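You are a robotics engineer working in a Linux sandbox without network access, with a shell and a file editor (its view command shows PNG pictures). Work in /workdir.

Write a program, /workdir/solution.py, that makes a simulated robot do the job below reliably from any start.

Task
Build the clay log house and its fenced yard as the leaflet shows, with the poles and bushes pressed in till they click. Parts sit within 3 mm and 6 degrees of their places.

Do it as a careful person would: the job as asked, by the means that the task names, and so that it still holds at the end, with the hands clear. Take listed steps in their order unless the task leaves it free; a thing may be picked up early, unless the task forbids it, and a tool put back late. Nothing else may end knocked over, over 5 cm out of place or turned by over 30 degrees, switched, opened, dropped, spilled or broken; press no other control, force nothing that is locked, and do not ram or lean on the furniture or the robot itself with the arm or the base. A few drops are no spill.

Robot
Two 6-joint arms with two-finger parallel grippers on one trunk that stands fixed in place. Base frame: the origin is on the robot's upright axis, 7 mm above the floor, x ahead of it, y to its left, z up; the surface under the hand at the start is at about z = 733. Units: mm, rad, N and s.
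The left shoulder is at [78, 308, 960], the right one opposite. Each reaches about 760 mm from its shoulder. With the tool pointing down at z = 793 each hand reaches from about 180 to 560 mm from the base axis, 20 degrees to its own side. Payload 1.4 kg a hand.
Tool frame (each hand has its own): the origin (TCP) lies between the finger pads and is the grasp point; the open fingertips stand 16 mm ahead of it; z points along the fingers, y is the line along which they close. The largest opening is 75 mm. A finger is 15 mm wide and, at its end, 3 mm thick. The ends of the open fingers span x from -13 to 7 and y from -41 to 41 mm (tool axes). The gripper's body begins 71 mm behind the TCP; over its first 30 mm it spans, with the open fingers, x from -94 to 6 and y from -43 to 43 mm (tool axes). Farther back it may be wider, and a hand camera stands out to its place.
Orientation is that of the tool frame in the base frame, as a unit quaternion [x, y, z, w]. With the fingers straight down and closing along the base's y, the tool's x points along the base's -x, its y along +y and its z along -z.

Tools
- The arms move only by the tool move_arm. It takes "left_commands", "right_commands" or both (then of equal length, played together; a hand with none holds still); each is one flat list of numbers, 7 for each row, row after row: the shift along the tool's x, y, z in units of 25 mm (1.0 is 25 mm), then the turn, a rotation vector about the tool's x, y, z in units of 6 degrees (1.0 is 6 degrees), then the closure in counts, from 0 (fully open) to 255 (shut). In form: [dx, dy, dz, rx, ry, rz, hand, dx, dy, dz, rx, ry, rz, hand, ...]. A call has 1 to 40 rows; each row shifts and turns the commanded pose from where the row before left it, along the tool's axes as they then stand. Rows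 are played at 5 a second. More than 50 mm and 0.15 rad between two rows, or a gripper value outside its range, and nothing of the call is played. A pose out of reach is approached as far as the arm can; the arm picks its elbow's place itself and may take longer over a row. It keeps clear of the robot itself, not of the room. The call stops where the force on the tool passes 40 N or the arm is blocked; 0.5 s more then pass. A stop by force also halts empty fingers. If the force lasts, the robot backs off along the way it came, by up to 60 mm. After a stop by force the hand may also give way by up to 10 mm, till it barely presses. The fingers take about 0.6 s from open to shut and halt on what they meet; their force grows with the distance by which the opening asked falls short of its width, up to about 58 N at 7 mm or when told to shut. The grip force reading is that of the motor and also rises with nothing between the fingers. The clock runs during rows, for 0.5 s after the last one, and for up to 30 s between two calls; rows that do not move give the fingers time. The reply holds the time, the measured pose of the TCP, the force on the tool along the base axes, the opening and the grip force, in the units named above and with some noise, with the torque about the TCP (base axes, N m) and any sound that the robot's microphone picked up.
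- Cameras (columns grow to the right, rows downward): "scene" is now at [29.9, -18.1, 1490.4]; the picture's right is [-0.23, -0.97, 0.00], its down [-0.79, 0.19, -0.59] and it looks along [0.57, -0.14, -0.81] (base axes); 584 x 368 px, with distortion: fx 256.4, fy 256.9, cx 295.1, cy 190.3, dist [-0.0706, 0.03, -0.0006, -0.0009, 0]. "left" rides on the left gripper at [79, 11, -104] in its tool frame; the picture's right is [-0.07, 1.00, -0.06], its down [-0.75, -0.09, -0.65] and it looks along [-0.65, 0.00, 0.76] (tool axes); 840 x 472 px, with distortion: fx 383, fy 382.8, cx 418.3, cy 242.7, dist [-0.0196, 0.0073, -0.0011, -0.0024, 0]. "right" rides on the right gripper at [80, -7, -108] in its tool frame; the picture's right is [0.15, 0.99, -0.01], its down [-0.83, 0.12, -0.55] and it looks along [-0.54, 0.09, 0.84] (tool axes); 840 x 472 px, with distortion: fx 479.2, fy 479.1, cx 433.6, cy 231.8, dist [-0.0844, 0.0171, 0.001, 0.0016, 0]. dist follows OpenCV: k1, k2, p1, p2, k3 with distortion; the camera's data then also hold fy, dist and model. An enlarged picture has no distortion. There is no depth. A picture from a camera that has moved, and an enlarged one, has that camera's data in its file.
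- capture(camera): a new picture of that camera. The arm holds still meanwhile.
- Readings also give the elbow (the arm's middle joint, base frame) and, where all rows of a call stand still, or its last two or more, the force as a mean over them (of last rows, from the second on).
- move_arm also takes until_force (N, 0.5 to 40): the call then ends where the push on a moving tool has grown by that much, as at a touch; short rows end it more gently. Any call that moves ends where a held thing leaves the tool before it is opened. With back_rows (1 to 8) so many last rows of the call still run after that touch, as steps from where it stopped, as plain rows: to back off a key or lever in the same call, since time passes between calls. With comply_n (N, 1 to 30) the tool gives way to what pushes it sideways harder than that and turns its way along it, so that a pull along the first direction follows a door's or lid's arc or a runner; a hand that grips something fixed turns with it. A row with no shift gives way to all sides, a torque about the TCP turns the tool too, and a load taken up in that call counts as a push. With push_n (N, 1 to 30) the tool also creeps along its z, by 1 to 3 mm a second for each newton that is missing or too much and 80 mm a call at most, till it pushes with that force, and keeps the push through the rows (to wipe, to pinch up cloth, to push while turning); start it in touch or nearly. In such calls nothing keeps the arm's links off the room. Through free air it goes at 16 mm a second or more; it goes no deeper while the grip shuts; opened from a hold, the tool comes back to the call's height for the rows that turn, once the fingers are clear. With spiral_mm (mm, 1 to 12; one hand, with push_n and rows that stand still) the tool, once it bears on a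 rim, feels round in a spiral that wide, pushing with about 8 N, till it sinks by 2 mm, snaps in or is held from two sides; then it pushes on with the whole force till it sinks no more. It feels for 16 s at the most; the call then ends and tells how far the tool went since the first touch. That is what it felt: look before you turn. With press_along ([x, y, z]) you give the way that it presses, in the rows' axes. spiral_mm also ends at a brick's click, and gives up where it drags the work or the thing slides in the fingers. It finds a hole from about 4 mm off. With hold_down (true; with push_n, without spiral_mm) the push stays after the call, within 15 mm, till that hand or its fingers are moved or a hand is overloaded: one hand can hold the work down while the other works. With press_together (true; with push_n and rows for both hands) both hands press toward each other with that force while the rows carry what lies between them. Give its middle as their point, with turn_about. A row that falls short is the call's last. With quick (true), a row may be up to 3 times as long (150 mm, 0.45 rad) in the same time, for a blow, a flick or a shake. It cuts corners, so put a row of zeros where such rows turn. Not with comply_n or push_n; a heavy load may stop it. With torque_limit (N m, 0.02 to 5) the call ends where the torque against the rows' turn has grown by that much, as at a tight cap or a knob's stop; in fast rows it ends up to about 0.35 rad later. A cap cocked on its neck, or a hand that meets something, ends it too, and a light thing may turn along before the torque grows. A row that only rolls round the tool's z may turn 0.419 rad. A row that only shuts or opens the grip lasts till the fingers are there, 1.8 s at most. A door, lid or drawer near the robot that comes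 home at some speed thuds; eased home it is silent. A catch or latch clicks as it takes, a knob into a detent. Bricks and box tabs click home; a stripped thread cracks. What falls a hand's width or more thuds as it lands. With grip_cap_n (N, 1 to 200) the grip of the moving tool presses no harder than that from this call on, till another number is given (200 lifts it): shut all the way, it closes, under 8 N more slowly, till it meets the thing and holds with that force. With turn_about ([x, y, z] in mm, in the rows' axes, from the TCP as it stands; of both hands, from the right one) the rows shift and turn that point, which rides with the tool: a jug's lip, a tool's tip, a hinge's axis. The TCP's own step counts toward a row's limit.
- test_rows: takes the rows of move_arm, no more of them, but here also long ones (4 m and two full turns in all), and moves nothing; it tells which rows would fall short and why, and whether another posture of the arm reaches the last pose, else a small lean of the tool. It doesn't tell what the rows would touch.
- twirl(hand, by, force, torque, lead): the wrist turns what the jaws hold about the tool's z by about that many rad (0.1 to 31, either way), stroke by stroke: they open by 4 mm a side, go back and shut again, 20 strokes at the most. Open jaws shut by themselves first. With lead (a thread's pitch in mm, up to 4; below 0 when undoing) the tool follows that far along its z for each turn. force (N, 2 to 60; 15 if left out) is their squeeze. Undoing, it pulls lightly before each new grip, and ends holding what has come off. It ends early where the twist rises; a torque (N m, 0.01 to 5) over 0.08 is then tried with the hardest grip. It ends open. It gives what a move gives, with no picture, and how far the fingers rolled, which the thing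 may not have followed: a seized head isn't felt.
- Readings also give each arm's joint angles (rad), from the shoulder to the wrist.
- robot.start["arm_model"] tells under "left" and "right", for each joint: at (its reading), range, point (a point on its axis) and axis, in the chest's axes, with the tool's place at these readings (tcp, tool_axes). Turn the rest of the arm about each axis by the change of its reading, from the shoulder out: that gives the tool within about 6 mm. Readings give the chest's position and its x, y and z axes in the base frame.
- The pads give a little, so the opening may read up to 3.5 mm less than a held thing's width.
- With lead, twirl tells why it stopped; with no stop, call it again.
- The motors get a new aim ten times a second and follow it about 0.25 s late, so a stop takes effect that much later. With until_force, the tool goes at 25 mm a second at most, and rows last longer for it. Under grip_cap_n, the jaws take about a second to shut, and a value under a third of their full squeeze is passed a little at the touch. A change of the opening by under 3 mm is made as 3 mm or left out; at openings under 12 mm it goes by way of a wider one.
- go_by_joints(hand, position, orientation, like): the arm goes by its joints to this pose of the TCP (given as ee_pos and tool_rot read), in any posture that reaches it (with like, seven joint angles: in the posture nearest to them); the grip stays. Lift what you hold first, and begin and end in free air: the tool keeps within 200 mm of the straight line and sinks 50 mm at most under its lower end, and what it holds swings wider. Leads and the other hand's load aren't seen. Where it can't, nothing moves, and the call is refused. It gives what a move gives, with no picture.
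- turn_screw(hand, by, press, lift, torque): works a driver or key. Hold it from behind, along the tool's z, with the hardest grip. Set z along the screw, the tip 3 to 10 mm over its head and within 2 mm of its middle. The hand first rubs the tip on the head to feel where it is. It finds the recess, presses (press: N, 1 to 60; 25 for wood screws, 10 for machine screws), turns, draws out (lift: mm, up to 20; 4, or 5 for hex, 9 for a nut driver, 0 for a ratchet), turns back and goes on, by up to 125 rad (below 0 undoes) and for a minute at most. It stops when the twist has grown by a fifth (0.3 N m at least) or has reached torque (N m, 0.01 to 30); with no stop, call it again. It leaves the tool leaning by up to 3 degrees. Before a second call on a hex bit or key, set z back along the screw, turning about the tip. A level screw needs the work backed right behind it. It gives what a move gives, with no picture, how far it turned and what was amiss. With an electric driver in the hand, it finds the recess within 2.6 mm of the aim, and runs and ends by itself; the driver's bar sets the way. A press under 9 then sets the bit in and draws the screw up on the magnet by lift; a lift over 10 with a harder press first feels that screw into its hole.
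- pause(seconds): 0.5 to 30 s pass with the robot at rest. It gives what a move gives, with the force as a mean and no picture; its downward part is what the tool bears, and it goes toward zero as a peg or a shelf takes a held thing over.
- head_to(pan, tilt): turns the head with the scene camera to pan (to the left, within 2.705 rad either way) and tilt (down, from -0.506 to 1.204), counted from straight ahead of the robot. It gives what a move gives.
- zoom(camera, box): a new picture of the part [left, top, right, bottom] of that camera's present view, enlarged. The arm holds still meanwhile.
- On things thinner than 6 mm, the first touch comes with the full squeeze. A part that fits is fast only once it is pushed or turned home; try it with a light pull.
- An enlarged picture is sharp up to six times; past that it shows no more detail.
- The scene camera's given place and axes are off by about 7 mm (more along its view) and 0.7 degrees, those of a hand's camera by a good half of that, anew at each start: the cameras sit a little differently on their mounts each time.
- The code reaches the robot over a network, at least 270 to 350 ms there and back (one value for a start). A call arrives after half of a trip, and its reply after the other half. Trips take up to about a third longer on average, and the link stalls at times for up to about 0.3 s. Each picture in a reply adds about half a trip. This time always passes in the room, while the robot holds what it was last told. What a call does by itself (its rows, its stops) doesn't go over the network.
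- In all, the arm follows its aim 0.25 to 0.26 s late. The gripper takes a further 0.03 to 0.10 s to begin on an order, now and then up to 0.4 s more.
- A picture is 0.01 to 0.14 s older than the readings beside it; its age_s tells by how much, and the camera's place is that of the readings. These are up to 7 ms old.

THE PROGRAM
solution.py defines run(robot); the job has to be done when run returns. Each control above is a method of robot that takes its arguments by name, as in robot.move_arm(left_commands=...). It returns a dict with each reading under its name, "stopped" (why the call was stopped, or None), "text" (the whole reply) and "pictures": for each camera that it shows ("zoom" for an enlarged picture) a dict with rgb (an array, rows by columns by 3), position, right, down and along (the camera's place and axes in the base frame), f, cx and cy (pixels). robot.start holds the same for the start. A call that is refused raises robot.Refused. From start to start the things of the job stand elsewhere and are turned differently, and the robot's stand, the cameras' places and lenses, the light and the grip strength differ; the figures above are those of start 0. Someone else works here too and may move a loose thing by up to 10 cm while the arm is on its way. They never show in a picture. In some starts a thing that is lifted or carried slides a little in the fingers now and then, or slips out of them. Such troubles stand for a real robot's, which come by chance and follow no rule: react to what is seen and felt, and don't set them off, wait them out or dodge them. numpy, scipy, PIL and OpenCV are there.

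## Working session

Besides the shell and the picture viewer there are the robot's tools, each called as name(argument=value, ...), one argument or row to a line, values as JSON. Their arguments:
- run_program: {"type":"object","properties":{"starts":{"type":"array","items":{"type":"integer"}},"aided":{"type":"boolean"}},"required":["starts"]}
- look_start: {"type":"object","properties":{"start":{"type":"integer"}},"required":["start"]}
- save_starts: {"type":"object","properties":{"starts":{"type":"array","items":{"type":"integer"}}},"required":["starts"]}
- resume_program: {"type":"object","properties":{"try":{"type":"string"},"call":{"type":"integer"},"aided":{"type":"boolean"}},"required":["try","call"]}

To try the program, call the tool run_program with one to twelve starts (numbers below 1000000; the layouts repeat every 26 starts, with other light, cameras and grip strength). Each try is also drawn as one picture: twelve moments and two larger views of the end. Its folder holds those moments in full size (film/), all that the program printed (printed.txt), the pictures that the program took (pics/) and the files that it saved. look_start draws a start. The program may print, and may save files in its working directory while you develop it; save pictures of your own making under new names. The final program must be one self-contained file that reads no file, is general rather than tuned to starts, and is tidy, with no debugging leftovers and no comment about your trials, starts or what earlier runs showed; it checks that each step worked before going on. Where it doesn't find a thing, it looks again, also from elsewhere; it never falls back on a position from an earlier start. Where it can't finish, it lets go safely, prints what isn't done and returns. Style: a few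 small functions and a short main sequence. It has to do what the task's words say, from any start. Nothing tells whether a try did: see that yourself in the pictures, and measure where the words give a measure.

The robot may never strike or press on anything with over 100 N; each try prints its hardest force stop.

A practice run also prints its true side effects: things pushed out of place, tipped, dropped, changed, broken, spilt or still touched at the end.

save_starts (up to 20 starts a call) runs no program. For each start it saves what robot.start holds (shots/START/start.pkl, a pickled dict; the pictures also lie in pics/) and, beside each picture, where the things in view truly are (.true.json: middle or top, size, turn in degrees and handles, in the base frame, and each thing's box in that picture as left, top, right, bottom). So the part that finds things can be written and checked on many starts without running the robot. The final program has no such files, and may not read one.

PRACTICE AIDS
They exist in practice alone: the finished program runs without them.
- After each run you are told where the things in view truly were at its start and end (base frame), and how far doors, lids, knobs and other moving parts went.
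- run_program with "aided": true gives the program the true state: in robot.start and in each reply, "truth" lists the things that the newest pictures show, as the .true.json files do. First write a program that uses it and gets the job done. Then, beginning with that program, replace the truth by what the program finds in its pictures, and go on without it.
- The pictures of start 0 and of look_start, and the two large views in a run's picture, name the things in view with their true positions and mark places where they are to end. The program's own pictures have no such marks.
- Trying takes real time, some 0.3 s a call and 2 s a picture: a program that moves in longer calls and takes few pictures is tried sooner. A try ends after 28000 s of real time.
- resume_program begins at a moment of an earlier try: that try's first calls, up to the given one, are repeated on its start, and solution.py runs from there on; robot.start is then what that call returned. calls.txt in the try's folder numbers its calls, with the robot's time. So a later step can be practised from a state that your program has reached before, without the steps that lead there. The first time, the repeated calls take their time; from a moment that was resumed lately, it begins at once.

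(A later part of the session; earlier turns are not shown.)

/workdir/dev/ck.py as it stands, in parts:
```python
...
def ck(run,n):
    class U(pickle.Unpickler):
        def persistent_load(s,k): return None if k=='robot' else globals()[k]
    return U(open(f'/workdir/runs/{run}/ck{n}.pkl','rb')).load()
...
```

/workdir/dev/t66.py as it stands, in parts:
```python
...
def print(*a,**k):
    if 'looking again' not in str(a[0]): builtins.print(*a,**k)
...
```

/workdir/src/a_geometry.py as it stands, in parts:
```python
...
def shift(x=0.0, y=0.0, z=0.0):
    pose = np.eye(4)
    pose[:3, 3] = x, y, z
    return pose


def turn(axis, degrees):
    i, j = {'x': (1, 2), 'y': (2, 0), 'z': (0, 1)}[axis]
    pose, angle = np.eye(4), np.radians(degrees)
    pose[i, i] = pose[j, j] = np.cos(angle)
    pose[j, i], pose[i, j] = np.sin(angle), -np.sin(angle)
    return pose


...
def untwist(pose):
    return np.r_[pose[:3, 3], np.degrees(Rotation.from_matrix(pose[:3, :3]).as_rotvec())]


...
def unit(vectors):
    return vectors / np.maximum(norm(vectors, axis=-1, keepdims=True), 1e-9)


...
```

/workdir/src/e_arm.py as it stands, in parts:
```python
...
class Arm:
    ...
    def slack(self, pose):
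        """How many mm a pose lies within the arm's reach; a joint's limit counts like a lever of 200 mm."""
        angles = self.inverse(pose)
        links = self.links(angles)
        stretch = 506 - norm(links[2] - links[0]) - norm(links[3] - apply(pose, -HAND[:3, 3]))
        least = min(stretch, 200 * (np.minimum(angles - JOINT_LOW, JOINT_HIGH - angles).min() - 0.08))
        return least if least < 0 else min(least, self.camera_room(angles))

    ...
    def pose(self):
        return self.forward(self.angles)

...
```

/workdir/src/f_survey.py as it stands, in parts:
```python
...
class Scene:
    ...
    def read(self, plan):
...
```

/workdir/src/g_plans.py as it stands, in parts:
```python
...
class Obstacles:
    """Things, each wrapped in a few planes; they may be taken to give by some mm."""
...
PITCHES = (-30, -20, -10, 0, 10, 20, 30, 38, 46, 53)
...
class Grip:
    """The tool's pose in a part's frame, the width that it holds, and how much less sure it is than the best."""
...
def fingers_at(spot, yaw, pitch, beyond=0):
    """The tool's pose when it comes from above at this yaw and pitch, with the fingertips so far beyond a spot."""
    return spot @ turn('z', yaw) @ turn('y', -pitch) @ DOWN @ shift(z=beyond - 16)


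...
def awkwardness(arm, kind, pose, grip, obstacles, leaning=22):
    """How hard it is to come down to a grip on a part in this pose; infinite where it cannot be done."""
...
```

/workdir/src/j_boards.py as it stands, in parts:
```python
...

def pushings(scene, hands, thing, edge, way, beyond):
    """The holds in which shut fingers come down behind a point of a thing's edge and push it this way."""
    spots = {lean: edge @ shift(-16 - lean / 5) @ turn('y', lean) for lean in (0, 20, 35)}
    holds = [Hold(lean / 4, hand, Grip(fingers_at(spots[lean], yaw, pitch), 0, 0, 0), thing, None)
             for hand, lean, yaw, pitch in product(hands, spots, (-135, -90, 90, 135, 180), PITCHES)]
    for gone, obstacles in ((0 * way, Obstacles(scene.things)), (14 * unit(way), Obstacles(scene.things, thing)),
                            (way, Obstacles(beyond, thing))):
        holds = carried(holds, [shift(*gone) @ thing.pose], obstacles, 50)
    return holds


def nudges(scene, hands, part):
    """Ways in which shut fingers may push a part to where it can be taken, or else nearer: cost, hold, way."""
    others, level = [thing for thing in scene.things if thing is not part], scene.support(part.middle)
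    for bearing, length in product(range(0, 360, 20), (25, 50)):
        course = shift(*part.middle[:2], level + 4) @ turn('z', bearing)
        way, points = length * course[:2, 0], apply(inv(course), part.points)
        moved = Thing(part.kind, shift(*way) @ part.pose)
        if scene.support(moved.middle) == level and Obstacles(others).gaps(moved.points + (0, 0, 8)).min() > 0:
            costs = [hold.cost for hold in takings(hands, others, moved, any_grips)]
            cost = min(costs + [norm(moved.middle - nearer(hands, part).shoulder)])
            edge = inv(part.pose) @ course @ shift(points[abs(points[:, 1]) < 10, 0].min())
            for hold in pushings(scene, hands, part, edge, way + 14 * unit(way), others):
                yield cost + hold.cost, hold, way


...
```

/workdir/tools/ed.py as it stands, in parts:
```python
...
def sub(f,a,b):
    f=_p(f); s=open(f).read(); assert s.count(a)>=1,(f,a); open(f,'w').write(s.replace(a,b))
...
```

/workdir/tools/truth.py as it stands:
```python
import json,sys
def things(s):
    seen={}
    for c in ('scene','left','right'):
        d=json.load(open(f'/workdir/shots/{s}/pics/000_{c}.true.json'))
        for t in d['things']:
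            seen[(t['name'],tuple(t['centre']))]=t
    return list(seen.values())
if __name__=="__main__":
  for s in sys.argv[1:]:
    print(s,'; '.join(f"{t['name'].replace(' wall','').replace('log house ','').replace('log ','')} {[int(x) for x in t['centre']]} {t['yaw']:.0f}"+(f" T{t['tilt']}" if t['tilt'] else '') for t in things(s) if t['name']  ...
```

```bash
cd /workdir && cat src/h_hands.py; cat dev/t61.py
```

```text
# ---------------------------------------------------------------- moving about, looking and taking

LOW_VIEWS = [*product((260, 320, 400, 480), (25, 35, 50))]  # the camera's distance and dip
HIGH_VIEWS = [*product((220, 280), (45, 60, 75)), (340, 35), (420, 35)]


class Hand(Arm):
    """An arm at work in the scene."""

    def __init__(self, robot, name):
        super().__init__(robot, name)
        self.scene = self.other = self.load = self.grip = None
        self.error = np.eye(4)  # takes the arm's poses to where its camera finds them, beside the lawn

    @property
    def tool(self):
        return self.error @ self.pose

    @property
    def held(self):
        return Thing(self.load.kind, self.tool @ self.load.pose)

    @property
    def true_grip(self):
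        return Grip(inv(self.load.pose), self.grip.width, 0)

    @property
    def hold(self):
        slid = norm(untwist(self.load.pose @ self.grip.pose)) > 7
        return Hold(0, self, self.true_grip if slid else Grip(self.grip.pose, self.grip.width, 0), self.held, None)

    def holding(self, pose):
        """The arm's pose that brings the load to this one."""
        return inv(self.error) @ pose @ inv(self.load.pose)

    def bulk(self):
        """The larger balls that fill the arm."""
        balls = arm_balls(self, self.angles, self.width)
        return balls[balls[:, 3] > 7]

    def room(self, angles, obstacles, others):
        """How far the arm and its load would stay from things and from the other arm."""
        balls = arm_balls(self, angles, self.width)
        apart = gap_between(balls[balls[:, 3] > 7], others).min()
        if self.load:
            balls = np.vstack([balls, np.insert(apply(self.forward(angles), self.load.points), 3, 0, 1)])
        return min(obstacles.clearance(balls), apart / 2.5 - 5, 4 * self.camera_room(angles) + 10)

    def detours(self, goal):
        """Lists of poses by way of which the tool may go to a goal, the plainest and lowest first."""
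        out, back = [[end] * int(self.slack(end) > 0) for end in (self.pose, goal) @ shift(z=-70)]
        for between in [], [self.parked], out + back, [*out, self.parked, *back]:
            for level in self.scene.height + np.array([0, 120, 170, 230, 300, 380]):
                up, over = [[shift(z=level - end[2, 3]) @ end] * int(end[2, 3] < level - 15)
                            for end in (self.pose, goal)]
                yield up + between + over
        for (first, end), way in product((([], self.pose), ([], goal), ([self.parked], goal)), FACETS):
            if self.slack(aside := shift(*90 * way) @ end) > 0:
                yield [*first, aside]

    def route(self, goal):
        """The stops on the lowest clear way to a pose, or None."""
        obstacles, others, routes = Obstacles(self.scene.things), self.other.bulk(), []
        if self.slack(goal) < -25 or self.room(self.inverse(goal), obstacles, others) < -10:
            DBG('REFUSED', self.slack(goal), self.room(self.inverse(goal), obstacles, others))
            return None
        for detour in self.detours(goal):
            stops = np.clip([*map(self.inverse, (self.pose, *detour, goal))], JOINT_LOW + 0.06, JOINT_HIGH - 0.06)
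            path = np.linspace(stops[:-1], stops[1:], 14, axis=1).reshape(-1, 6)
            rooms = np.array([self.room(angles, obstacles, others) for angles in path])
            ends = [rooms[k] - 3 + 60 * norm(path - path[k], axis=1) for k in (0, -1)]
            lack = max(0, (np.min(ends, 0).clip(max=25) - rooms).max())
            if lack == 0 or rooms.min() > min(0, rooms[0] - 3):
                highest = max(self.forward(stop)[2, 3] for stop in stops)
                routes.append((lack + bool(self.load) * highest / 25, stops[1:]))
            if lack == 0:
                break
        return cheapest_first(routes)[0][1] if routes else None

    def travel(self, *goals):
        """Goes to the first of these poses to which there is a way."""
        for goal in goals:
            stops = [] if norm(difference(goal, self.pose)) < 12 else self.route(goal)
            if stops is not None:
                for angles in stops:
                    self.jump(angles)
                return
        raise Stuck(f'the {self.name} arm finds no clear way')

    def park(self):
        self.travel(self.parked)

    def give_way(self):
        if not self.load:
            self.park()

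    def viewpoints(self, thing, earlier, stands, bearings=range(-180, 180, 15)):
        """Poses from which the camera sees a thing well, and from another side than these earlier cameras."""
        points, middle, options = thing.points, thing.middle, []
        others = np.vstack([self.other.bulk() - (0, 0, depth, 0) for depth in (0, 50)])
        obstacles, blinds = Obstacles(self.scene.things), Obstacles(self.scene.things, thing)
        fingers = arm_balls(self.other, self.other.angles, self.other.width)
        for (distance, dip), bearing in product(stands, bearings):
            pose = self.gazing(middle, distance, bearing, dip)
            if self.slack(pose) > 0 and self.room(self.inverse(pose), obstacles, others) > 25:
                eye = apply(pose, self.mount[:3, 3])
                sights = (points[:, None] + unit(eye - middle) * np.arange(12, distance, 14)[:, None]).reshape(-1, 3)
                gaps = gap_between(np.insert(sights, 3, 3, 1), fingers[fingers[:, 3] > 4])
                free = (np.minimum(blinds.gaps(sights), gaps).reshape(len(points), -1) > 0).all(1)
                alike = np.cos(np.radians([heading(middle - camera[:3, 3]) - bearing for camera in earlier]))
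                options.append((5 * free.mean() - (3 + 0.7 * alike) @ alike ** 4 - distance / 200 - dip / 60
                                - 0.3 * norm(self.inverse(pose) - self.angles), pose))
        return [pose for _, pose in best_first(options)[:8]]

    def face(self, thing, earlier, stands):
        """Goes to a good viewpoint, or as near to one as it can."""
        with suppress(Stuck):
            self.travel(*self.viewpoints(thing, earlier, stands))

    def picture(self, points):
        """A picture that takes in these points."""
        whole = View(None, self.lens, self.pose @ self.mount)
        pixels = whole.project(points).clip(0, 2 * self.lens[:2, 2])
        middle = whole.pose[:3, 3] + 200 * whole.ray((pixels.min(0) + pixels.max(0)) / 2)
        return self.look(middle, (np.ptp(pixels, axis=0) / (3.5, 2) + 1).max() / whole.scale(middle))

    def screened(self, view, thing, left_out=None):
        """The picture with the hands and whatever stands before a thing marked."""
        others = [other for other in self.scene.house[1:] + self.scene.parts if other not in (thing, left_out)]
        view.hide(screens(thing, others + self.scene.fixtures[1:2], view.pose[:3, 3])
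                  + hand_pieces(view.pose @ inv(self.mount), self.width)
                  + hand_pieces(self.other.tool, self.other.width))
        return view

    def close_up(self, part, margin=25):
        return self.screened(self.picture(np.vstack(part.points[:, None] + margin * FACETS)), part)

    def lawn_view(self, thing):
        """A picture of a thing over the lawn, with the camera located by the lawn; None if that fails."""
        lawn = self.scene.lawn
        view = self.picture(np.vstack([*thing.pieces, *lawn.pieces]))
        seen = lawn.seen_in(view)
        DBG(' lawn', self.name, None if seen is None else difference(seen, lawn.pose))
        if seen is None:
            return None
        if norm(difference(seen, lawn.pose)) > 12:
            self.scene.move(lawn, seen)
            raise Lost('the lawn has moved')
        self.error = lawn.pose @ inv(seen)
        view.pose = self.error @ view.pose
        return view

    def examine(self, part, grip):
        """Finds a part's exact pose from two sides, and stays before it."""
        least = 0.2 if part is self.scene.latest else {'bush': 0.2, 'roof half': 0.3}.get(part.kind, 0.36)
        before, self.scene.latest = backed(part.pose @ grip.approach.pose, 50), part
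        self.other.give_way()
        self.face(part, [before @ self.mount], HIGH_VIEWS)
        views = [self.close_up(part)]
        self.travel(before)
        views.append(self.close_up(part))
        spread = np.sqrt(np.square([(6, 6, 2.5), (4, 4, 5)]) @ part.pose[:3, :3] ** 2).ravel()
        options = [located(views, Thing(part.kind, pose), spread, self.scene.support(part.middle))
                   for pose in ([part.pose] if self.other.load else either_way(part.kind, [part.pose]))]
        score, found = max(options, key=lambda option: option[0] + 0.04 * (option is options[0]))
        if score < least * 0.93 ** self.scene.setbacks or doubles(found, self.scene.house):
            raise Lost(f'the {part.kind} is not where it was')
        part.pose = found.pose
        if part.kind == 'door' and not self.other.load:
            part.pose = knob_up(face_on(views, part.pose), part.pose)

    def seek(self, part):
        """Looks for a part that may have come to lie in any way, under or near its last place; tells if it is found."""
        drop, obstacles = part.middle[2] - self.scene.support(part.middle), Obstacles(self.scene.things, part)
        fallen, views = Thing(part.kind, shift(z=min(20 - drop, 0)) @ part.pose), []
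        straight = [shift(z=-depth) @ part.pose for depth in np.arange(0, drop + 1, 20)]
        self.other.give_way()
        for _ in range(3):
            self.face(fallen, [view.pose for view in views], HIGH_VIEWS[3:])
            views.append(self.scene.balanced(self.close_up(fallen, 80)))
            options = [(0, None)]
            for view in views:
                view.hide(all_pieces(thing for thing in self.scene.house[1:] + self.scene.parts if thing is not part))
            for pose in either_way(part.kind, straight + tumbled(views[-2:], fallen)) if views[1:] else []:
                guess = Thing(part.kind, pose)
                score, found = located([self.screened(view, guess, part) for view in views[-2:]], guess,
                                       (5, 5, 5, 8, 8, 8), self.scene.support(guess.middle))
                if obstacles.bear(found) and norm(found.middle - fallen.middle) < 170:
                    options.append((score * likelihood(found), found))
            score, found = best_first(options)[0]
            if views[1:]: SOUGHT(self, views[-2:], part, fallen, score, found)
            if score > 0.28:
                part.pose = levelled(found)
                return True
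        return False

    def scout(self, spot, distance, bearing):
        """Looks round a spot on the table for the missing parts, and notes those that a closer look bears out."""
        scene, known = self.scene, len(self.scene.parts)
        self.travel(*self.viewpoints(Thing('bush', shift(*spot)), [], product([distance], (55, 62)), [bearing]))
        plan = plan_of(self.look(spot, 1000), lambda point: self.look(point, 150), scene.height, 850)
        near, fingers = plan.mask([spot + FACETS * (300, 300, 0)]), plan.mask(hand_pieces(self.pose, self.width))
        unseen = cv2.dilate(fingers | (1 - near * plan.rgb.any(2)), np.ones((15, 15)))
        unseen[:len(scene.paper)] |= scene.paper
        scene.gather(scene.balanced(plan), FALLEN, unseen, True)
        SCOUTED(scene, plan)
        for part in scene.parts[known:]:
            if not self.seek(part):
                scene.parts.remove(part)
                scene.phantoms.append(part)
        self.park()

    def lower(self, tool, opening):
        """Brings the fingers to a pose."""
        self.other.give_way()
        self.travel(backed(tool, 50))
        self.opening = opening
        self.slide(backed(tool, 28), 8)
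        self.settle(backed(tool, 28), (2, 2, 2 - 4 * min(tool[2, 2], 0), 2, 2, 2))
        self.slide(tool, 10)
        self.settle(tool, 1.5)

    def lift(self, goal):
        """Draws straight back to a pose, as far as the arm reaches."""
        with suppress(Stuck):
            self.slide(goal, 10)

    def grasp(self, thing, grip):
        self.lower(thing.pose @ grip.pose, grip.opening)
        self.set_jaws(0)
        DBG('gripped', difference(self.pose, thing.pose @ grip.pose), self.width)
        if not -3 < self.width - grip.width < 3:
            thing.misses += self.width < 2
            raise Lost(f'the fingers miss the {thing.kind}')

    def take(self, part, grip, giver=None):
        self.grasp(part, grip.approach)
        goal = part.pose @ grip.approach.pose
        if apply(goal, (0, 0, 16))[2] < part.points[:, 2].min() + 8:  # the ground under the part may stop the fingers
            goal = shift(z=max(0, (self.pose - goal)[2, 3] - 1.5)) @ goal
        slip = untwist(inv(self.pose) @ goal) * (1, 0, 1, 0, 1, 0)
        self.load, self.grip, self.error = Thing(part.kind, twist(slip) @ inv(grip.pose)), grip, np.eye(4)
        self.scene.parts.remove(part)
        if giver:
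            giver.let_go()
            giver.park()
        else:
            self.lift(shift(z=60) @ self.pose)

    def lay_down(self, pose):
        self.error = np.eye(4)
        self.travel(self.holding(shift(z=50) @ pose))
        self.slide(self.holding(shift(z=10) @ pose), 10)
        self.settle(self.holding(shift(z=8) @ pose), (3, 3, 4, 2, 2, 3))
        self.slide(self.holding(pose), 4, (0, 0, -3))
        self.scene.latest = self.held
        self.scene.parts.append(self.scene.latest)
        self.let_go()

    def let_go(self):
        self.load = None
        self.set_jaws(self.width + 14)
        self.lift(backed(self.pose, 50))
        self.set_jaws(75)


def likelihood(part):
    """A part most often comes to rest level, and seldom upside down."""
    return 1 + 0.12 * (abs(part.pose[2, :3]).max() > 0.98) - 0.35 * (part.pose[2, 2] < -0.9 and part.kind != 'bush')


def levelled(part):
    """A part's pose; a round one that lies on its side is turned about its axis till its y is level."""
    return part.pose @ turn('z', heading(-part.pose[2]) if part.kind in ROUND and part.pose[2, 2] < 0.95 else 0)


def crossing(sights, pose, middle, spread):
    """Where the middle of a part is, near a pose, by its poses in several views."""
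    weight, pull = np.diag(1 / np.square(spread)), np.zeros(3)
    for view, sight in sights:
        ray = unit(apply(sight, middle) - view.pose[:3, 3]) @ pose[:3, :3]
        across = np.eye(3) - np.outer(ray, ray)
        weight, pull = weight + across, pull + across @ (apply(inv(pose) @ sight, middle) - middle)
    return shift(*apply(pose, middle + np.linalg.solve(weight, pull)) - apply(sight, middle)) @ sight


def tumbled(views, part):
    """Likely poses of a part that lies in any way, some way off."""
    kind, middle, options = part.kind, marks(part.kind).mean(0), []
    if kind == 'bush':
        spots = [view.ground(view.pose[:3, 3] + view.ray(heart), part.middle[2]) for view in views
                 for heart in rose_hearts(view, part.middle, 150) if not sample(view.cover, [heart])]
        crowds = [((norm(spots - spot, axis=1) < 18).sum(), shift(*spot) @ inv(BALL_MIDDLE)) for spot in spots]
        return distinct(crowds, 6)
    rolls = [0] if kind in ('pole', 'beam') else range(0, 360 if kind == 'roof half' else 181, 18)
    flat, leaning = attitudes(kind, FALLEN[kind], 5), attitudes(kind, product(range(-90, 91, 18), rolls), 10)
    poses = [shift(*part.middle - apply(rest, middle)) @ rest for rest in flat + leaning]
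    for found in zip(*(sweep(view, kind, poses, 90, 2.5) for view in views)):
        scores, sights = zip(*found)
        pose = crossing(zip(views, sights), sights[0], middle, (40, 40, 40))
        misses = [norm(view.project(apply(pose, middle)) - view.project(apply(sight, middle))) / view.scale(part.middle)
                  for view, sight in zip(views, sights)]
        options.append((np.mean(scores) / (1 + (max(misses) / 8) ** 2), pose))
    return distinct(options[:len(flat)], 8) + distinct(options[len(flat):], 10)


def located(views, part, spread, floor):
    """A part's pose from close pictures, with its score; it is known to about this spread along its own axes."""
    if part.kind != 'bush':
        return by_outline(views, part, spread, floor)
    sights = [bush_in(view, part.pose, spread[0]) for view in views]
    score, pose = best_first((min(2 * score, 0.6), pose) for score, pose in reversed(sights))[0]
    LOCATED(views, part, spread, floor, Thing('bush', pose), score, sights)
    if score or len(views) == 1:
        return score, Thing('bush', pose)
    return upturned_bush(views, (pose @ BALL_MIDDLE)[:3, 3])


def upturned_bush(views, middle):
    """A bush near a point that shows its peg and but few of its roses, with its score."""
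    rests = [shift(*middle - (0, 0, 12)) @ turn('z', yaw) @ ball_lying(tilt)
             for yaw in range(0, 360, 15) for tilt in range(85, 180, 13)]
    scores = np.sum([[score for score, _ in sweep(view, 'upturned bush', rests, 16, 1)] for view in views], 0)
    score, found = by_outline(views, Thing('upturned bush', rests[scores.argmax()]), (6, 6, 6, 8, 8, 1), 0)
    hearts = sum(len(rose_hearts(view, found.middle, 15)) for view in views)
    return min(score, 0.35) * (hearts > 1), Thing('bush', found.pose)


def by_outline(views, part, spread, floor):
    middle, spread = shift(*marks(part.kind).mean(0)), np.array(spread)
    foot = min(floor + 1 - part.pose[2, 3], middle[2, 3]) if part.pose[2, 2] > 0.9 else WHOLE
    axis = np.eye(6)[3 + spread[3:].argmax()] * spread
    turned = [part.pose @ middle @ twist(share * axis) @ inv(middle) for share in np.linspace(-2, 2, 7)]
    sights = [search(view, part.kind, turned, 16, 1, foot)[0][1] for view in views]
    guesses = [part.pose] + [crossing(chosen, part.pose, middle[:3, 3], spread[:3])
                             for chosen in [*zip(zip(views, sights)), zip(views, sights)]]
    options = [rated(views, part.kind, guess, spread / 2, foot, 0.3) for guess in guesses]
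    odd = [norm(untwist(inv(part.pose) @ found.pose) / spread) for _, found in options]
    score, found = best_first((score / (1 + (off / 8) ** 2), found) for (score, found), off in zip(options, odd))[0]
    LOCATED(views, part, spread, floor, found, score, options)
    return score, found
exec(open('/workdir/dev/ck.py').read())
def nxt(sc):
    kind,place=list(chain(*STEPS))[len(sc.built)]; return kind,turns_of(kind,sc.lawn.pose@place)
for a in sys.argv[1:]:
    run,n=a.split(':'); sc,hands=ck(run,int(n)); kind,seats=nxt(sc); t0=time.time()
    try:
        h=next_move(sc,hands,kind,seats); print(a,kind,'->',h.part.kind,h.arm.name,round(h.cost,1),h.grip.width,None if h.pose is None else untwist(h.pose).round(),'tool z',(h.part.pose@h.grip.pose)[:3,2].round(2))
    except Trouble as t: print(a,t)
    print('  %.0fs'%(time.time()-t0)); t0=time.time()
    p=next(p for p in sc.parts if p.kind==kind); N=cheapest_first(nudges(sc,hands,p)); print('  nudges',len(N),[(round(c,1),w.round()) for c,h,w in N[:1]],'%.0fs'%(time.time()-t0))
```

```bash
cd /workdir && python3 dev/t61.py 060_start169:676 060_start169:915; cat dev/ck.py; sed -n 1,285p src/e_arm.py
```

```text
060_start169:676 no gable can be brought to its place
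  0s
  nudges 0 [] 2s
060_start169:915 no gable can be brought to its place
  0s
  nudges 0 [] 2s
# load a checkpoint offline: sc,hands=ck('034_start0',724)
exec(open('/workdir/dev/env.py').read())
class Spy: pass
def DBG(*a): print(*a) if VERB else 0
VERB=0
def LOCATED(*a): pass
def SOUGHT(*a): pass
def ck(run,n):
    class U(pickle.Unpickler):
        def persistent_load(s,k): return None if k=='robot' else globals()[k]
    return U(open(f'/workdir/runs/{run}/ck{n}.pkl','rb')).load()
def log(run): return pickle.load(open(f'/workdir/runs/{run}/log.pkl','rb'))['replies']

# ---------------------------------------------------------------- the arms

UPPER_ARM, FOREARM, FOREARM_BEND, WRIST = 264, 252.24, 0.2402, 74
HAND, CAMERA = shift(44, 0, 166.3), (85, 0, -115)
JOINT_LOW = np.array([-2.58, -1.53, 0.3, -1.53, 0.04, -2.05])
JOINT_HIGH = np.array([3.0, 2.05, 3.05, 1.53, 3.1, 2.05])
STIFFNESS = np.array([80e3, 80e3, 80e3, 10e3, 10e3, 10e3])  # N mm / rad
LAG = np.array([0.005, 0.013, 0.006, 0.006, 0.010, 0.007])  # by which friction holds the joints back
RUN_UP = np.array([0.012, 0, 0.012, 0.025, 0.025, 0.025])  # which gets them all moving
PLAY = np.array([0.0015, 0.004, 0.002, 0.008, 0.008, 0.005])  # within which it is of no use to correct them


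class Arm:
    """One arm with its gripper and camera. Poses and angles are the true ones unless they are called read."""

    def __init__(self, robot, name):
        self.robot, self.name = robot, name
        self.side = 1 if name == 'right' else -1
        self.shoulder = self.read_shoulder = np.array([60, -300 * self.side, 960.0])
        self.offsets = np.zeros(6)
        self.opening, self.clicks = 75, 0
        self.note(robot.start)
        self.command = self.read
        camera = as_view(robot.start['pictures'][name])
        self.lens = camera.lens
        self.mount = self.read_mount = inv(self.read) @ camera.pose

    def links(self, angles):
        """The shoulder, the elbow and the two wrist joints."""
        slopes = np.cumsum(angles[1:4]) - [0, FOREARM_BEND, 0]
        steps = np.c_[np.sin(slopes), np.zeros(3), np.cos(slopes)] * [[UPPER_ARM], [FOREARM], [WRIST]]
        swing = turn('z', np.degrees(self.side * angles[0]))
        return self.shoulder + apply(swing, np.cumsum([(20, 0, 0), *steps], 0))

    def forward(self, angles):
        swing, *pitches, lean, roll = np.degrees(angles)
        wrist = shift(*self.links(angles)[-1]) @ turn('z', self.side * swing) @ turn('y', sum(pitches))
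        return wrist @ turn('x', self.side * (lean - 90)) @ turn('z', self.side * roll) @ HAND

    def inverse(self, pose):
        """The joint angles for a pose; one that is too far off is drawn in at its height."""
        x, y, z = apply(pose, -HAND[:3, 3]) - self.shoulder
        axes = turn('z', -heading((x, y))) @ pose
        pitch = np.arctan2(axes[0, 2], axes[2, 2]) % (2 * np.pi)
        up = np.clip(z - WRIST * np.cos(pitch), -500, 500)
        out = min(np.hypot(x, y) - 20 - WRIST * np.sin(pitch), np.sqrt(513 ** 2 - up ** 2))
        bend = np.arccos(max((out ** 2 + up ** 2 - UPPER_ARM ** 2 - FOREARM ** 2) / (2 * UPPER_ARM * FOREARM), -1))
        upper = np.arctan2(out, up) - np.arctan2(FOREARM * np.sin(bend), UPPER_ARM + FOREARM * np.cos(bend))
        lean, roll = -np.arcsin(np.clip(axes[1, 2], -1, 1)), np.arctan2(axes[1, 0], axes[1, 1])
        return np.array([self.side * np.arctan2(y, x), upper, bend + FOREARM_BEND,
                         pitch - upper - bend - FOREARM_BEND, np.pi / 2 + self.side * lean, self.side * roll])

    def camera_room(self, angles):
        """How far the camera stays from the upper arm."""
        upper_arm = np.linspace(*self.links(angles)[:2], 9)
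        return norm(upper_arm - apply(self.forward(angles), CAMERA), axis=1).min() - 85

    def slack(self, pose):
        """How many mm a pose lies within the arm's reach; a joint's limit counts like a lever of 200 mm."""
        angles = self.inverse(pose)
        links = self.links(angles)
        stretch = 506 - norm(links[2] - links[0]) - norm(links[3] - apply(pose, -HAND[:3, 3]))
        least = min(stretch, 200 * (np.minimum(angles - JOINT_LOW, JOINT_HIGH - angles).min() - 0.08))
        return least if least < 0 else min(least, self.camera_room(angles))

    def jacobian(self, angles, held=np.eye(4)):
        """How a pose that rides with the tool is nudged by each joint."""
        here = self.forward(angles) @ held
        return np.array([difference(self.forward(angles + step) @ held, here) for step in 1e-5 * np.eye(6)]).T / 1e-5

    def adjust(self, errors):
        """Takes on the errors of the six joints (degrees), of the camera's mount (a twist) and of the shoulder."""
        self.offsets, self.mount = np.radians(errors[:6]), self.read_mount @ twist(errors[6:12])
        change = self.read_shoulder + errors[12:] - self.shoulder
        self.shoulder = self.shoulder + change
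        self.read, self.command = shift(*change) @ self.read, shift(*change) @ self.command

    def note(self, reply):
        self.reply = reply
        self.clicks += 'snap' in reply.get('text', '')
        self.read = self.forward(np.delete(reply[self.name + '_joint angles'], 2))
        self.read[:3, 3] = reply[self.name + '_ee_pos'] + self.shoulder - self.read_shoulder
        self.width = reply[self.name + '_grip_width']

    @property
    def angles(self):
        return self.inverse(self.read) + self.offsets

    @property
    def pose(self):
        return self.forward(self.angles)

    @property
    def aim(self):
        """The joint angles last commanded."""
        return self.inverse(self.command) + self.offsets

    def jump(self, angles):
        """Goes quickly by the joints through free air."""
        target = self.forward(angles - self.offsets)
        position = target[:3, 3] - self.shoulder + self.read_shoulder
        try:
            self.note(self.robot.go_by_joints(hand=self.name, position=position.tolist(),
                                              orientation=Rotation.from_matrix(target[:3, :3]).as_quat().tolist(),
                                              like=np.insert(angles - self.offsets, 2, 0).tolist()))
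            self.command = target
        except self.robot.Refused:
            self.play([angles])
        self.heed()

    def heed(self):
        if self.reply['stopped'] or 'out of reach' in self.reply['text']:
            self.command = self.read
            raise Trouble(self.reply['stopped']) if self.reply['stopped'] else Stuck(f'the {self.name} arm falls short')

    def play(self, path, **options):
        """Goes through a list of joint angles, one row each, or more where a step is too long for one."""
        rows = []
        for last, angles in zip([self.aim, *path], path):
            for count in range(2, 200):
                poses = [self.forward(between - self.offsets) for between in np.linspace(last, angles, count)[1:]]
                steps = np.array([untwist(inv(a) @ b) for a, b in zip([self.command, *poses], poses)])
                if norm(steps[:, :3], axis=1).max() < 48 and norm(steps[:, 3:], axis=1).max() < 8.4:
                    break
            rows += [[*step[:3] / 25, *step[3:] / 6, round(255 * (1 - self.opening / 75))] for step in steps]
            self.command = poses[-1]
        for first in range(0, len(rows), 40):
            commands = {self.name + '_commands': np.ravel(rows[first:first + 40]).tolist()}
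            self.note(self.robot.move_arm(**commands, **options))
            self.heed()

    def leading(self, angles):
        """The command that takes the joints to these angles against their friction."""
        way = np.sign(angles - self.angles)
        lead = way * np.clip((self.aim - self.angles) * way, LAG, 3 * LAG)
        return np.where(abs(angles - self.angles) > PLAY, angles + lead, self.aim)

    def straining(self, angles, force):
        """What has to be added to the command for the soft joints to exert a force."""
        return np.array(force) @ self.jacobian(angles, shift(z=12))[:3] / STIFFNESS

    def line(self, start, goal, step, force=(0, 0, 0)):
        """Commands for a straight way, so many mm a row, at whose end the tool exerts a force."""
        change = difference(goal, start)
        shares = np.linspace(0, 1, int(max(norm(change) / step, norm(force) / 5)) + 2)
        path = np.array([self.inverse(nudged(start, change * share)) for share in shares])
        lead = LAG * np.clip(np.diff(path, axis=0) * len(path) / 0.01, -1, 1)
        return list(path[1:] + lead + np.outer(shares[1:], self.straining(path[-1], force)))

    def slide(self, goal, step=15, force=(0, 0, 0)):
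        self.play(self.line(self.pose, goal, step, force))

    def settle(self, goal, within):
        """Corrects the tool's pose till it is within so many mm and degrees."""
        for _ in range(3):
            if (abs(difference(goal, self.pose)) > within).any():
                self.play([self.leading(self.inverse(goal))])

    def stroke(self, goal, length):
        """Comes straight down to a pose, always with the same run-up, so that the joints trail alike each time."""
        path = [self.inverse(shift(z=height) @ goal) for height in np.arange(0, length + 13, 4)[::-1]]
        run_up = RUN_UP * np.sign(path[0] - path[-1] + 1e-3)
        self.jump(path[0] + run_up)
        self.play([path[1] + run_up / 2, *path[3:]])

    def set_jaws(self, opening):
        """Takes the strain off the arm, then moves the fingers."""
        strain = abs(self.aim - self.angles).max()
        if strain > 0.03 or not self.opening:
            self.play(list(np.linspace(self.aim, self.angles, int(strain / 0.06) + 2)[1:]))
        self.opening = min(opening, 75)
        self.play([self.aim])

    def haul(self, way, force, most):
        """Drags or pushes something over the table, with the force that it turns out to need, up to the most."""
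        start, way = self.pose, np.append(way, 0)
        force = force * unit(way)
        for share in [*np.linspace(0, 1, int(norm(way) / 25) + 2)[1:], 1]:
            goal = shift(*share * way) @ start
            angles = self.inverse(goal)
            self.play(list(np.linspace(self.aim, angles + self.straining(angles, force), 5)[1:]))
            force = np.clip(force + 0.12 * difference(goal, self.pose)[:3], -most, most)

    def look(self, point, radius):
        """A new picture that shows so many mm round a point."""
        whole = View(None, self.lens, self.pose @ self.mount)
        view = enlarge(self.robot, self.name, whole, point, self.lens[1, 2] / radius / whole.scale(point))
        self.read = shift(*self.shoulder - self.read_shoulder) @ view.pose @ inv(self.read_mount)
        view.pose = self.pose @ self.mount
        return view

    def gazing(self, point, distance, bearing, dip, roll=0):
        """The tool's pose from which the camera sees a point beyond the fingers, along a bearing and downward."""
        camera = shift(*point) @ turn('z', bearing - 90) @ turn('x', -90 - dip) @ shift(z=-distance)
        return camera @ turn('z', 180 + roll) @ turn('x', -10) @ inv(self.mount)

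    @property
    def parked(self):
        return shift(330, self.shoulder[1], 1190) @ turn('y', -48) @ DOWN

    def rise(self):
        self.jump(self.inverse(self.parked))


# ---------------------------------------------------------------- calibration

FINGERTIPS = np.array([(6.3, -39, 15.7), (6.3, 39, 15.7)])


def fingertip_rays(views, tool):
    """The directions, in the camera's axes, of the tips of the open fingers, which alone are dull in all views."""
    light = np.max([blur(2.0 * view.rgb.max(2) - view.rgb.min(2), 1) for view in views], 0)
    view, rays = views[-1], []
    for tip, flank in zip(view.project(apply(tool, FINGERTIPS)), view.project(apply(tool, FINGERTIPS - (6, 0, 10)))):
        along = unit(tip - flank)
        offset = np.dstack(np.mgrid[:light.shape[0], :light.shape[1]][::-1]) - tip
        near = norm(offset, axis=2) < 0.17 * view.lens[0, 0]
        dark = near & (light < np.percentile(light[near], (2, 50)) @ (0.6, 0.4))
        labels = cv2.connectedComponents(dark.astype(np.uint8))[1]
        finger = offset[labels == np.bincount(labels[dark]).argmax()]
        front = (finger @ along).max()
        end = finger[finger @ along > front - 0.005 * view.lens[0, 0]].mean(0)
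        rays.append(view.ray(tip + end + along * (front - end @ along)) @ view.pose[:3, :3])
    return np.array(rays)


def varied_postures(arm, point, count):
    """Postures, as unlike as may be, in which the arm looks at a point from high over the table's middle."""
    postures, eyes = [], product((170, 250, 330, 410), (-30, 50, 130, 210, 290), (1000, 1070, 1140))
    for (x, y, z), roll in product(eyes, (-60, -20, 20, 60)):
        sight = point - (x, -arm.side * y, z)
        dip = np.degrees(np.arcsin(-unit(sight)[2]))
        pose = arm.gazing(point, norm(sight), heading(sight), dip, roll)
        angles = arm.inverse(pose)
        if dip > 35 and pose[2, 3] > 910 and arm.slack(pose) > 5 and abs(arm.links(angles)[:, 1]).max() < 340:
            postures.append(angles)
    chosen = [arm.aim]
    for _ in range(count):
        chosen.append(max(postures, key=lambda angles: norm((angles - chosen) * (2, 2, 1, 1, 1, 0.4), axis=1).min()))
    return sorted(chosen[1:], key=lambda angles: angles[5])


def sightings(arm, lawn):
    """Joint readings, each with the lawn's pose in the camera's frame, and the directions of the fingertips."""
    found, tips = [], []
    arm.adjust(np.zeros(15))
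    for number, angles in enumerate(varied_postures(arm, lawn.pose[:3, 3], 9)):
        arm.jump(angles)
        view = arm.look(lawn.pose[:3, 3], 140)
        seen = lawn.seen_in(view)
        if seen is not None:
            found.append((arm.angles, inv(view.pose) @ seen))
        if number % 3 == 2:
            tips.append(arm.look(apply(arm.pose, FINGERTIPS.mean(0)), 38))
    if len(found) < 4:
        raise Trouble(f'the {arm.name} camera does not make out the lawn')
    rays = fingertip_rays(tips, arm.pose)
    arm.rise()
    return found, rays


def calibrate(arms, head, lawn):
    """Finds the errors of the joints' readings and of the cameras' places, with the lawn's true pose."""
    data = [sightings(arm, lawn) for arm in arms]
    by_head, level = lawn.pose, upright(lawn.pose)
    seen = lawn.seen_in(head.look(by_head[:3, 3], 5.5))
    if seen is None or norm(difference(seen, by_head)) > 3:
        raise Lost('the lawn has moved')

    def misfits(values):
        lawn.pose = level @ shift(*values[30:33]) @ turn('z', values[33])
        out = [values[30:] / (10, 10, 10, 0.8)]
        for arm, (found, rays), errors in zip(arms, data, values[:30].reshape(2, 15)):
            arm.adjust(errors)
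            out.append(errors / np.repeat((3, 6, 0.3, 8, 1.5), (6, 3, 3, 2, 1)))
            out.append((unit(apply(inv(arm.mount), FINGERTIPS)) - rays).ravel() / 0.002)
            out += [difference(arm.forward(angles + arm.offsets), lawn.pose @ inv(arm.mount @ seen))
                    / np.repeat((1, 0.2), 3) for angles, seen in found]
        return np.concatenate(out)

    rough = least_squares(misfits, np.zeros(34), loss='soft_l1', f_scale=3, ftol=1e-3).x
    misfits(least_squares(misfits, rough, loss='cauchy', f_scale=3, ftol=1e-4).x)
    head.correction = lawn.pose @ inv(by_head)
```

```bash
cd /workdir && cat > dev/t62.py <<'EOF'
exec(open('/workdir/dev/ck.py').read())
sc,hands=ck('060_start169',676)
p=[p for p in sc.parts if p.kind=='gable'][0]
print([ (q.kind,untwist(q.pose).round()) for q in sc.parts if q.kind=='gable'], p is sc.latest, sc.height, sc.lawn.pose[:3,3])
print(p.middle, p.pose.round(2))
for h in hands: print(h.name,h.shoulder)
# how far can tips get
for lean in (0,20,35,45,49):
  for pitch in PITCHES:
    best=0
    for yaw in range(-180,180,15):
      for r in range(760,500,-5):
        spot=shift(hands[0].shoulder[0]+r,hands[0].shoulder[1],sc.height+4)@turn('z',180)@turn('y',lean)
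        tool=fingers_at(spot,yaw,pitch)
        if hands[0].slack(tool)>0:
            g=Grip(tool,0,0,0)
            if awkwardness(hands[0],None,np.eye(4),g,Obstacles(sc.fixtures[:1]),50)<np.inf and r>best: best=r; by=yaw
            break
    print(lean,pitch,best,by,end=' | ')
  print()
EOF
python3 dev/t62.py
```

```text
[('gable', array([671.,  78., 735.,  76.,  62.,  60.]))] True 729.727655177777 [346.12  -7.31 747.73]
[698.23  71.35 734.02] [[  0.2    0.03   0.98 671.31]
 [  0.98  -0.01  -0.2   77.81]
 [  0.     1.    -0.04 734.58]
 [  0.     0.     0.     1.  ]]
left [ 59.03 301.09 959.26]
right [  60.62 -298.29  960.63]
0 -30 590 -60 | 0 -20 575 -60 | 0 -10 530 -60 | 0 0 0 -60 | 0 10 0 -60 | 0 20 0 -60 | 0 30 0 -60 | 0 38 645 -180 | 0 46 0 -180 | 0 53 0 -180 | 
20 -30 610 -75 | 20 -20 645 -60 | 20 -10 625 -75 | 20 0 620 -75 | 20 10 615 -135 | 20 20 640 -135 | 20 30 665 -135 | 20 38 630 -105 | 20 46 0 -105 | 20 53 0 -105 | 
35 -30 620 -90 | 35 -20 670 -75 | 35 -10 675 -75 | 35 0 680 -75 | 35 10 675 -150 | 35 20 690 -120 | 35 30 685 -105 | 35 38 650 -90 | 35 46 0 -90 | 35 53 0 -90 | 
45 -30 615 -105 | 45 -20 670 -90 | 45 -10 690 -90 | 45 0 710 -75 | 45 10 705 -120 | 45 20 715 -105 | 45 30 695 -90 | 45 38 685 -90 | 45 46 0 -90 | 45 53 0 -90 | 
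49 -30 630 -105 | 49 -20 660 -105 | 49 -10 700 -90 | 49 0 720 -75 | 49 10 720 -120 | 49 20 725 -105 | 49 30 710 -90 | 49 38 695 -90 | 49 46 0 -90 | 49 53 0 -90 | 
```

```bash
cd /workdir && ls runs/060_start169 | head -5; cp runs/060_start169/film.png v/a.png; grep -n "" runs/060_start169/printed.txt | head -30
```

```text
calls.txt
ck148.pkl
ck176.pkl
ck206.pkl
ck234.pkl
1:stopped (left hand): the held thing left the tool; the commanded pose is now the measured one; looking again
2:no gable can be brought to its place; looking again
3:no gable can be brought to its place; looking again
4:no gable can be brought to its place; looking again
5:the yard rack cannot be dragged; looking again
6:no gable can be brought to its place; looking again
7:no gable can be brought to its place; looking again
8:no gable can be brought to its place; looking again
9:no gable can be brought to its place; looking again
10:no gable can be brought to its place; looking again
11:no gable can be brought to its place; looking again
12:Not built: gable, beam, roof half, roof half
13:real s 2517 cpu 686
```

```bash
cd /workdir && cp -r src /tmp/src_bak14 && cat > /tmp/e.py <<'EOF'
exec(open('/workdir/tools/ed.py').read())
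sub('j_boards','''def pushings(scene, hands, thing, edge, way, beyond):
    """The holds in which shut fingers come down behind a point of a thing's edge and push it this way."""
    spots = {lean: edge @ shift(-16 - lean / 5) @ turn('y', lean) for lean in (0, 20, 35)}
''','''def pushings(scene, hands, thing, edge, way, beyond, leans=(0, 20, 35)):
    """The holds in which shut fingers come down behind a point of a thing's edge and push it this way."""
    spots = {lean: edge @ shift(-16 - lean / 5) @ turn('y', lean) for lean in leans}
''')
sub('j_boards','''way + 14 * unit(way), others):''','''way + 14 * unit(way), others, (0, 20, 35, 47)):''')
EOF
python3 /tmp/e.py; cat tools/ed.py; cat dev/env.py;  python3 dev/t61.py 060_start169:676 060_start169:915
```

```text
def _p(f): return '/workdir/'+f if '/' in f else f'/workdir/src/{f}.py'
def sub(f,a,b):
    f=_p(f); s=open(f).read(); assert s.count(a)>=1,(f,a); open(f,'w').write(s.replace(a,b))
def cut(f,a,b,new):
    f=_p(f); s=open(f).read(); i=s.index(a); j=s.index(b,i+1) if b else len(s); open(f,'w').write(s[:i]+new+s[j:])
import glob,pickle,time,sys,os
for f in sorted(glob.glob('/workdir/src/*.py')): exec(compile(open(f).read(),f,'exec'))
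sys.path.insert(0,'/workdir/tools'); from geo import loadpics,bgr,mont
np.set_printoptions(precision=2, suppress=True, linewidth=200)
class RB:
    def __init__(s,start): s.start=start
def mkarms(s=0):
    rb=RB(pickle.load(open(f'/workdir/shots/{s}/start.pkl','rb'))); return [Hand(rb,n) for n in ('left','right')]
class Replay:
    class Refused(Exception): pass
    def __init__(s,d):
        s.D=pickle.load(open(d+'/log.pkl','rb')); s.start=s.D['start']; s.n=0
        s.files=[f for f in sorted(glob.glob(d+'/pics/*.png'),key=lambda f:int(os.path.basename(f).split('_')[0])) if not os.path.basename(f).startswith('000_')]; s.k=0
    def __getattr__(s,name):
        def call(**kw):
            n,k,r=s.D['replies'][s.n]
            if name=='go_by_joints' and n!=name: raise s.Refused()
            assert n==name,(s.n,n,name); s.n+=1
            for p in r.get('pictures',{}).values(): p['rgb']=bgr(cv2.imread(s.files[s.k])); s.k+=1
            return r
        return call
from truth import things
KIND={'log gable':'gable','plank door':'door','ridge beam':'beam','corner pole':'pole','rose bush':'bush'}
def truthparts(s,lawn):
    th=things(s); t=[t for t in th if 'lawn' in t['name']][0]; W=lawn@inv(shift(*np.array(t['centre'])-[0,0,21])@turn('z',t['yaw'])); out=[]
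    for t in th:
        k=KIND.get(t['name'],t['name'])
        if k not in SHAPES: continue
        P=np.vstack([p for v in SHAPES[k].values() for p in v]); c=(P.max(0)+P.min(0))/2
        out.append((k,W@shift(*t['centre'])@turn('z',t['yaw']-(90 if k=='roof half' else 0))@shift(*-c),t['tilt']))
    return out
def mkview(d): return View(d['rgb'],d['lens'],d['pose'])
def draw(im,view,kind,pose,col=(255,255,0),s=1):
    pts=view.project(outline(view,kind,pose,1.5/view.scale(pose[:3,3])/s*2)[0])
    for p in ((pts+.5)*s-.5).round().astype(int):
        if 0<=p[1]<im.shape[0] and 0<=p[0]<im.shape[1]: im[p[1],p[0]]=col
class O: pass
def mkscene(s):
    d=pickle.load(open(f'/workdir/dev/sc{s}.pkl','rb')); l=Lawn.__new__(Lawn); l.kind='lawn'; l.pose=d['lawn']; sc=Scene(None,[],l)
    sc.parts=[Thing(p['kind'],p['pose']) for p in d['parts']]; sc.racks=[Thing(p['kind'],p['pose']) for p in d['racks']]
    W={0:shift(500,468,sc.height)@turn('z',-10),10:shift(500,522,sc.height),2:shift(500,570,sc.height)@turn('z',-7),8:shift(500,530,sc.height)@turn('z',-12),13:shift(500,450,sc.height)@turn('z',-13)}.get(s,d['wall'])
    sc.fixtures.append(Thing('room wall',W)); sc.paper=d['paper']; sc.plan=mkview(d['plan'])
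    sc.plan.hide(all_pieces(sc.house+sc.racks)); sc.table=table_top(sc.plan); rs=np.random.RandomState(s)
    for p in sc.parts:
        if p.kind=='bush': c=(p.pose@BALL_MIDDLE)[:3,3]; p.pose=shift(*c[:2],sc.support(c))@turn('z',rs.uniform(0,360))@ball_lying()
    return sc
060_start169:676 no gable can be brought to its place
  0s
  nudges 1 [(np.float64(750.3), array([-23.,  -9.]))] 2s
060_start169:915 no gable can be brought to its place
  0s
  nudges 1 [(np.float64(749.4), array([-23.,  -9.]))] 2s
```

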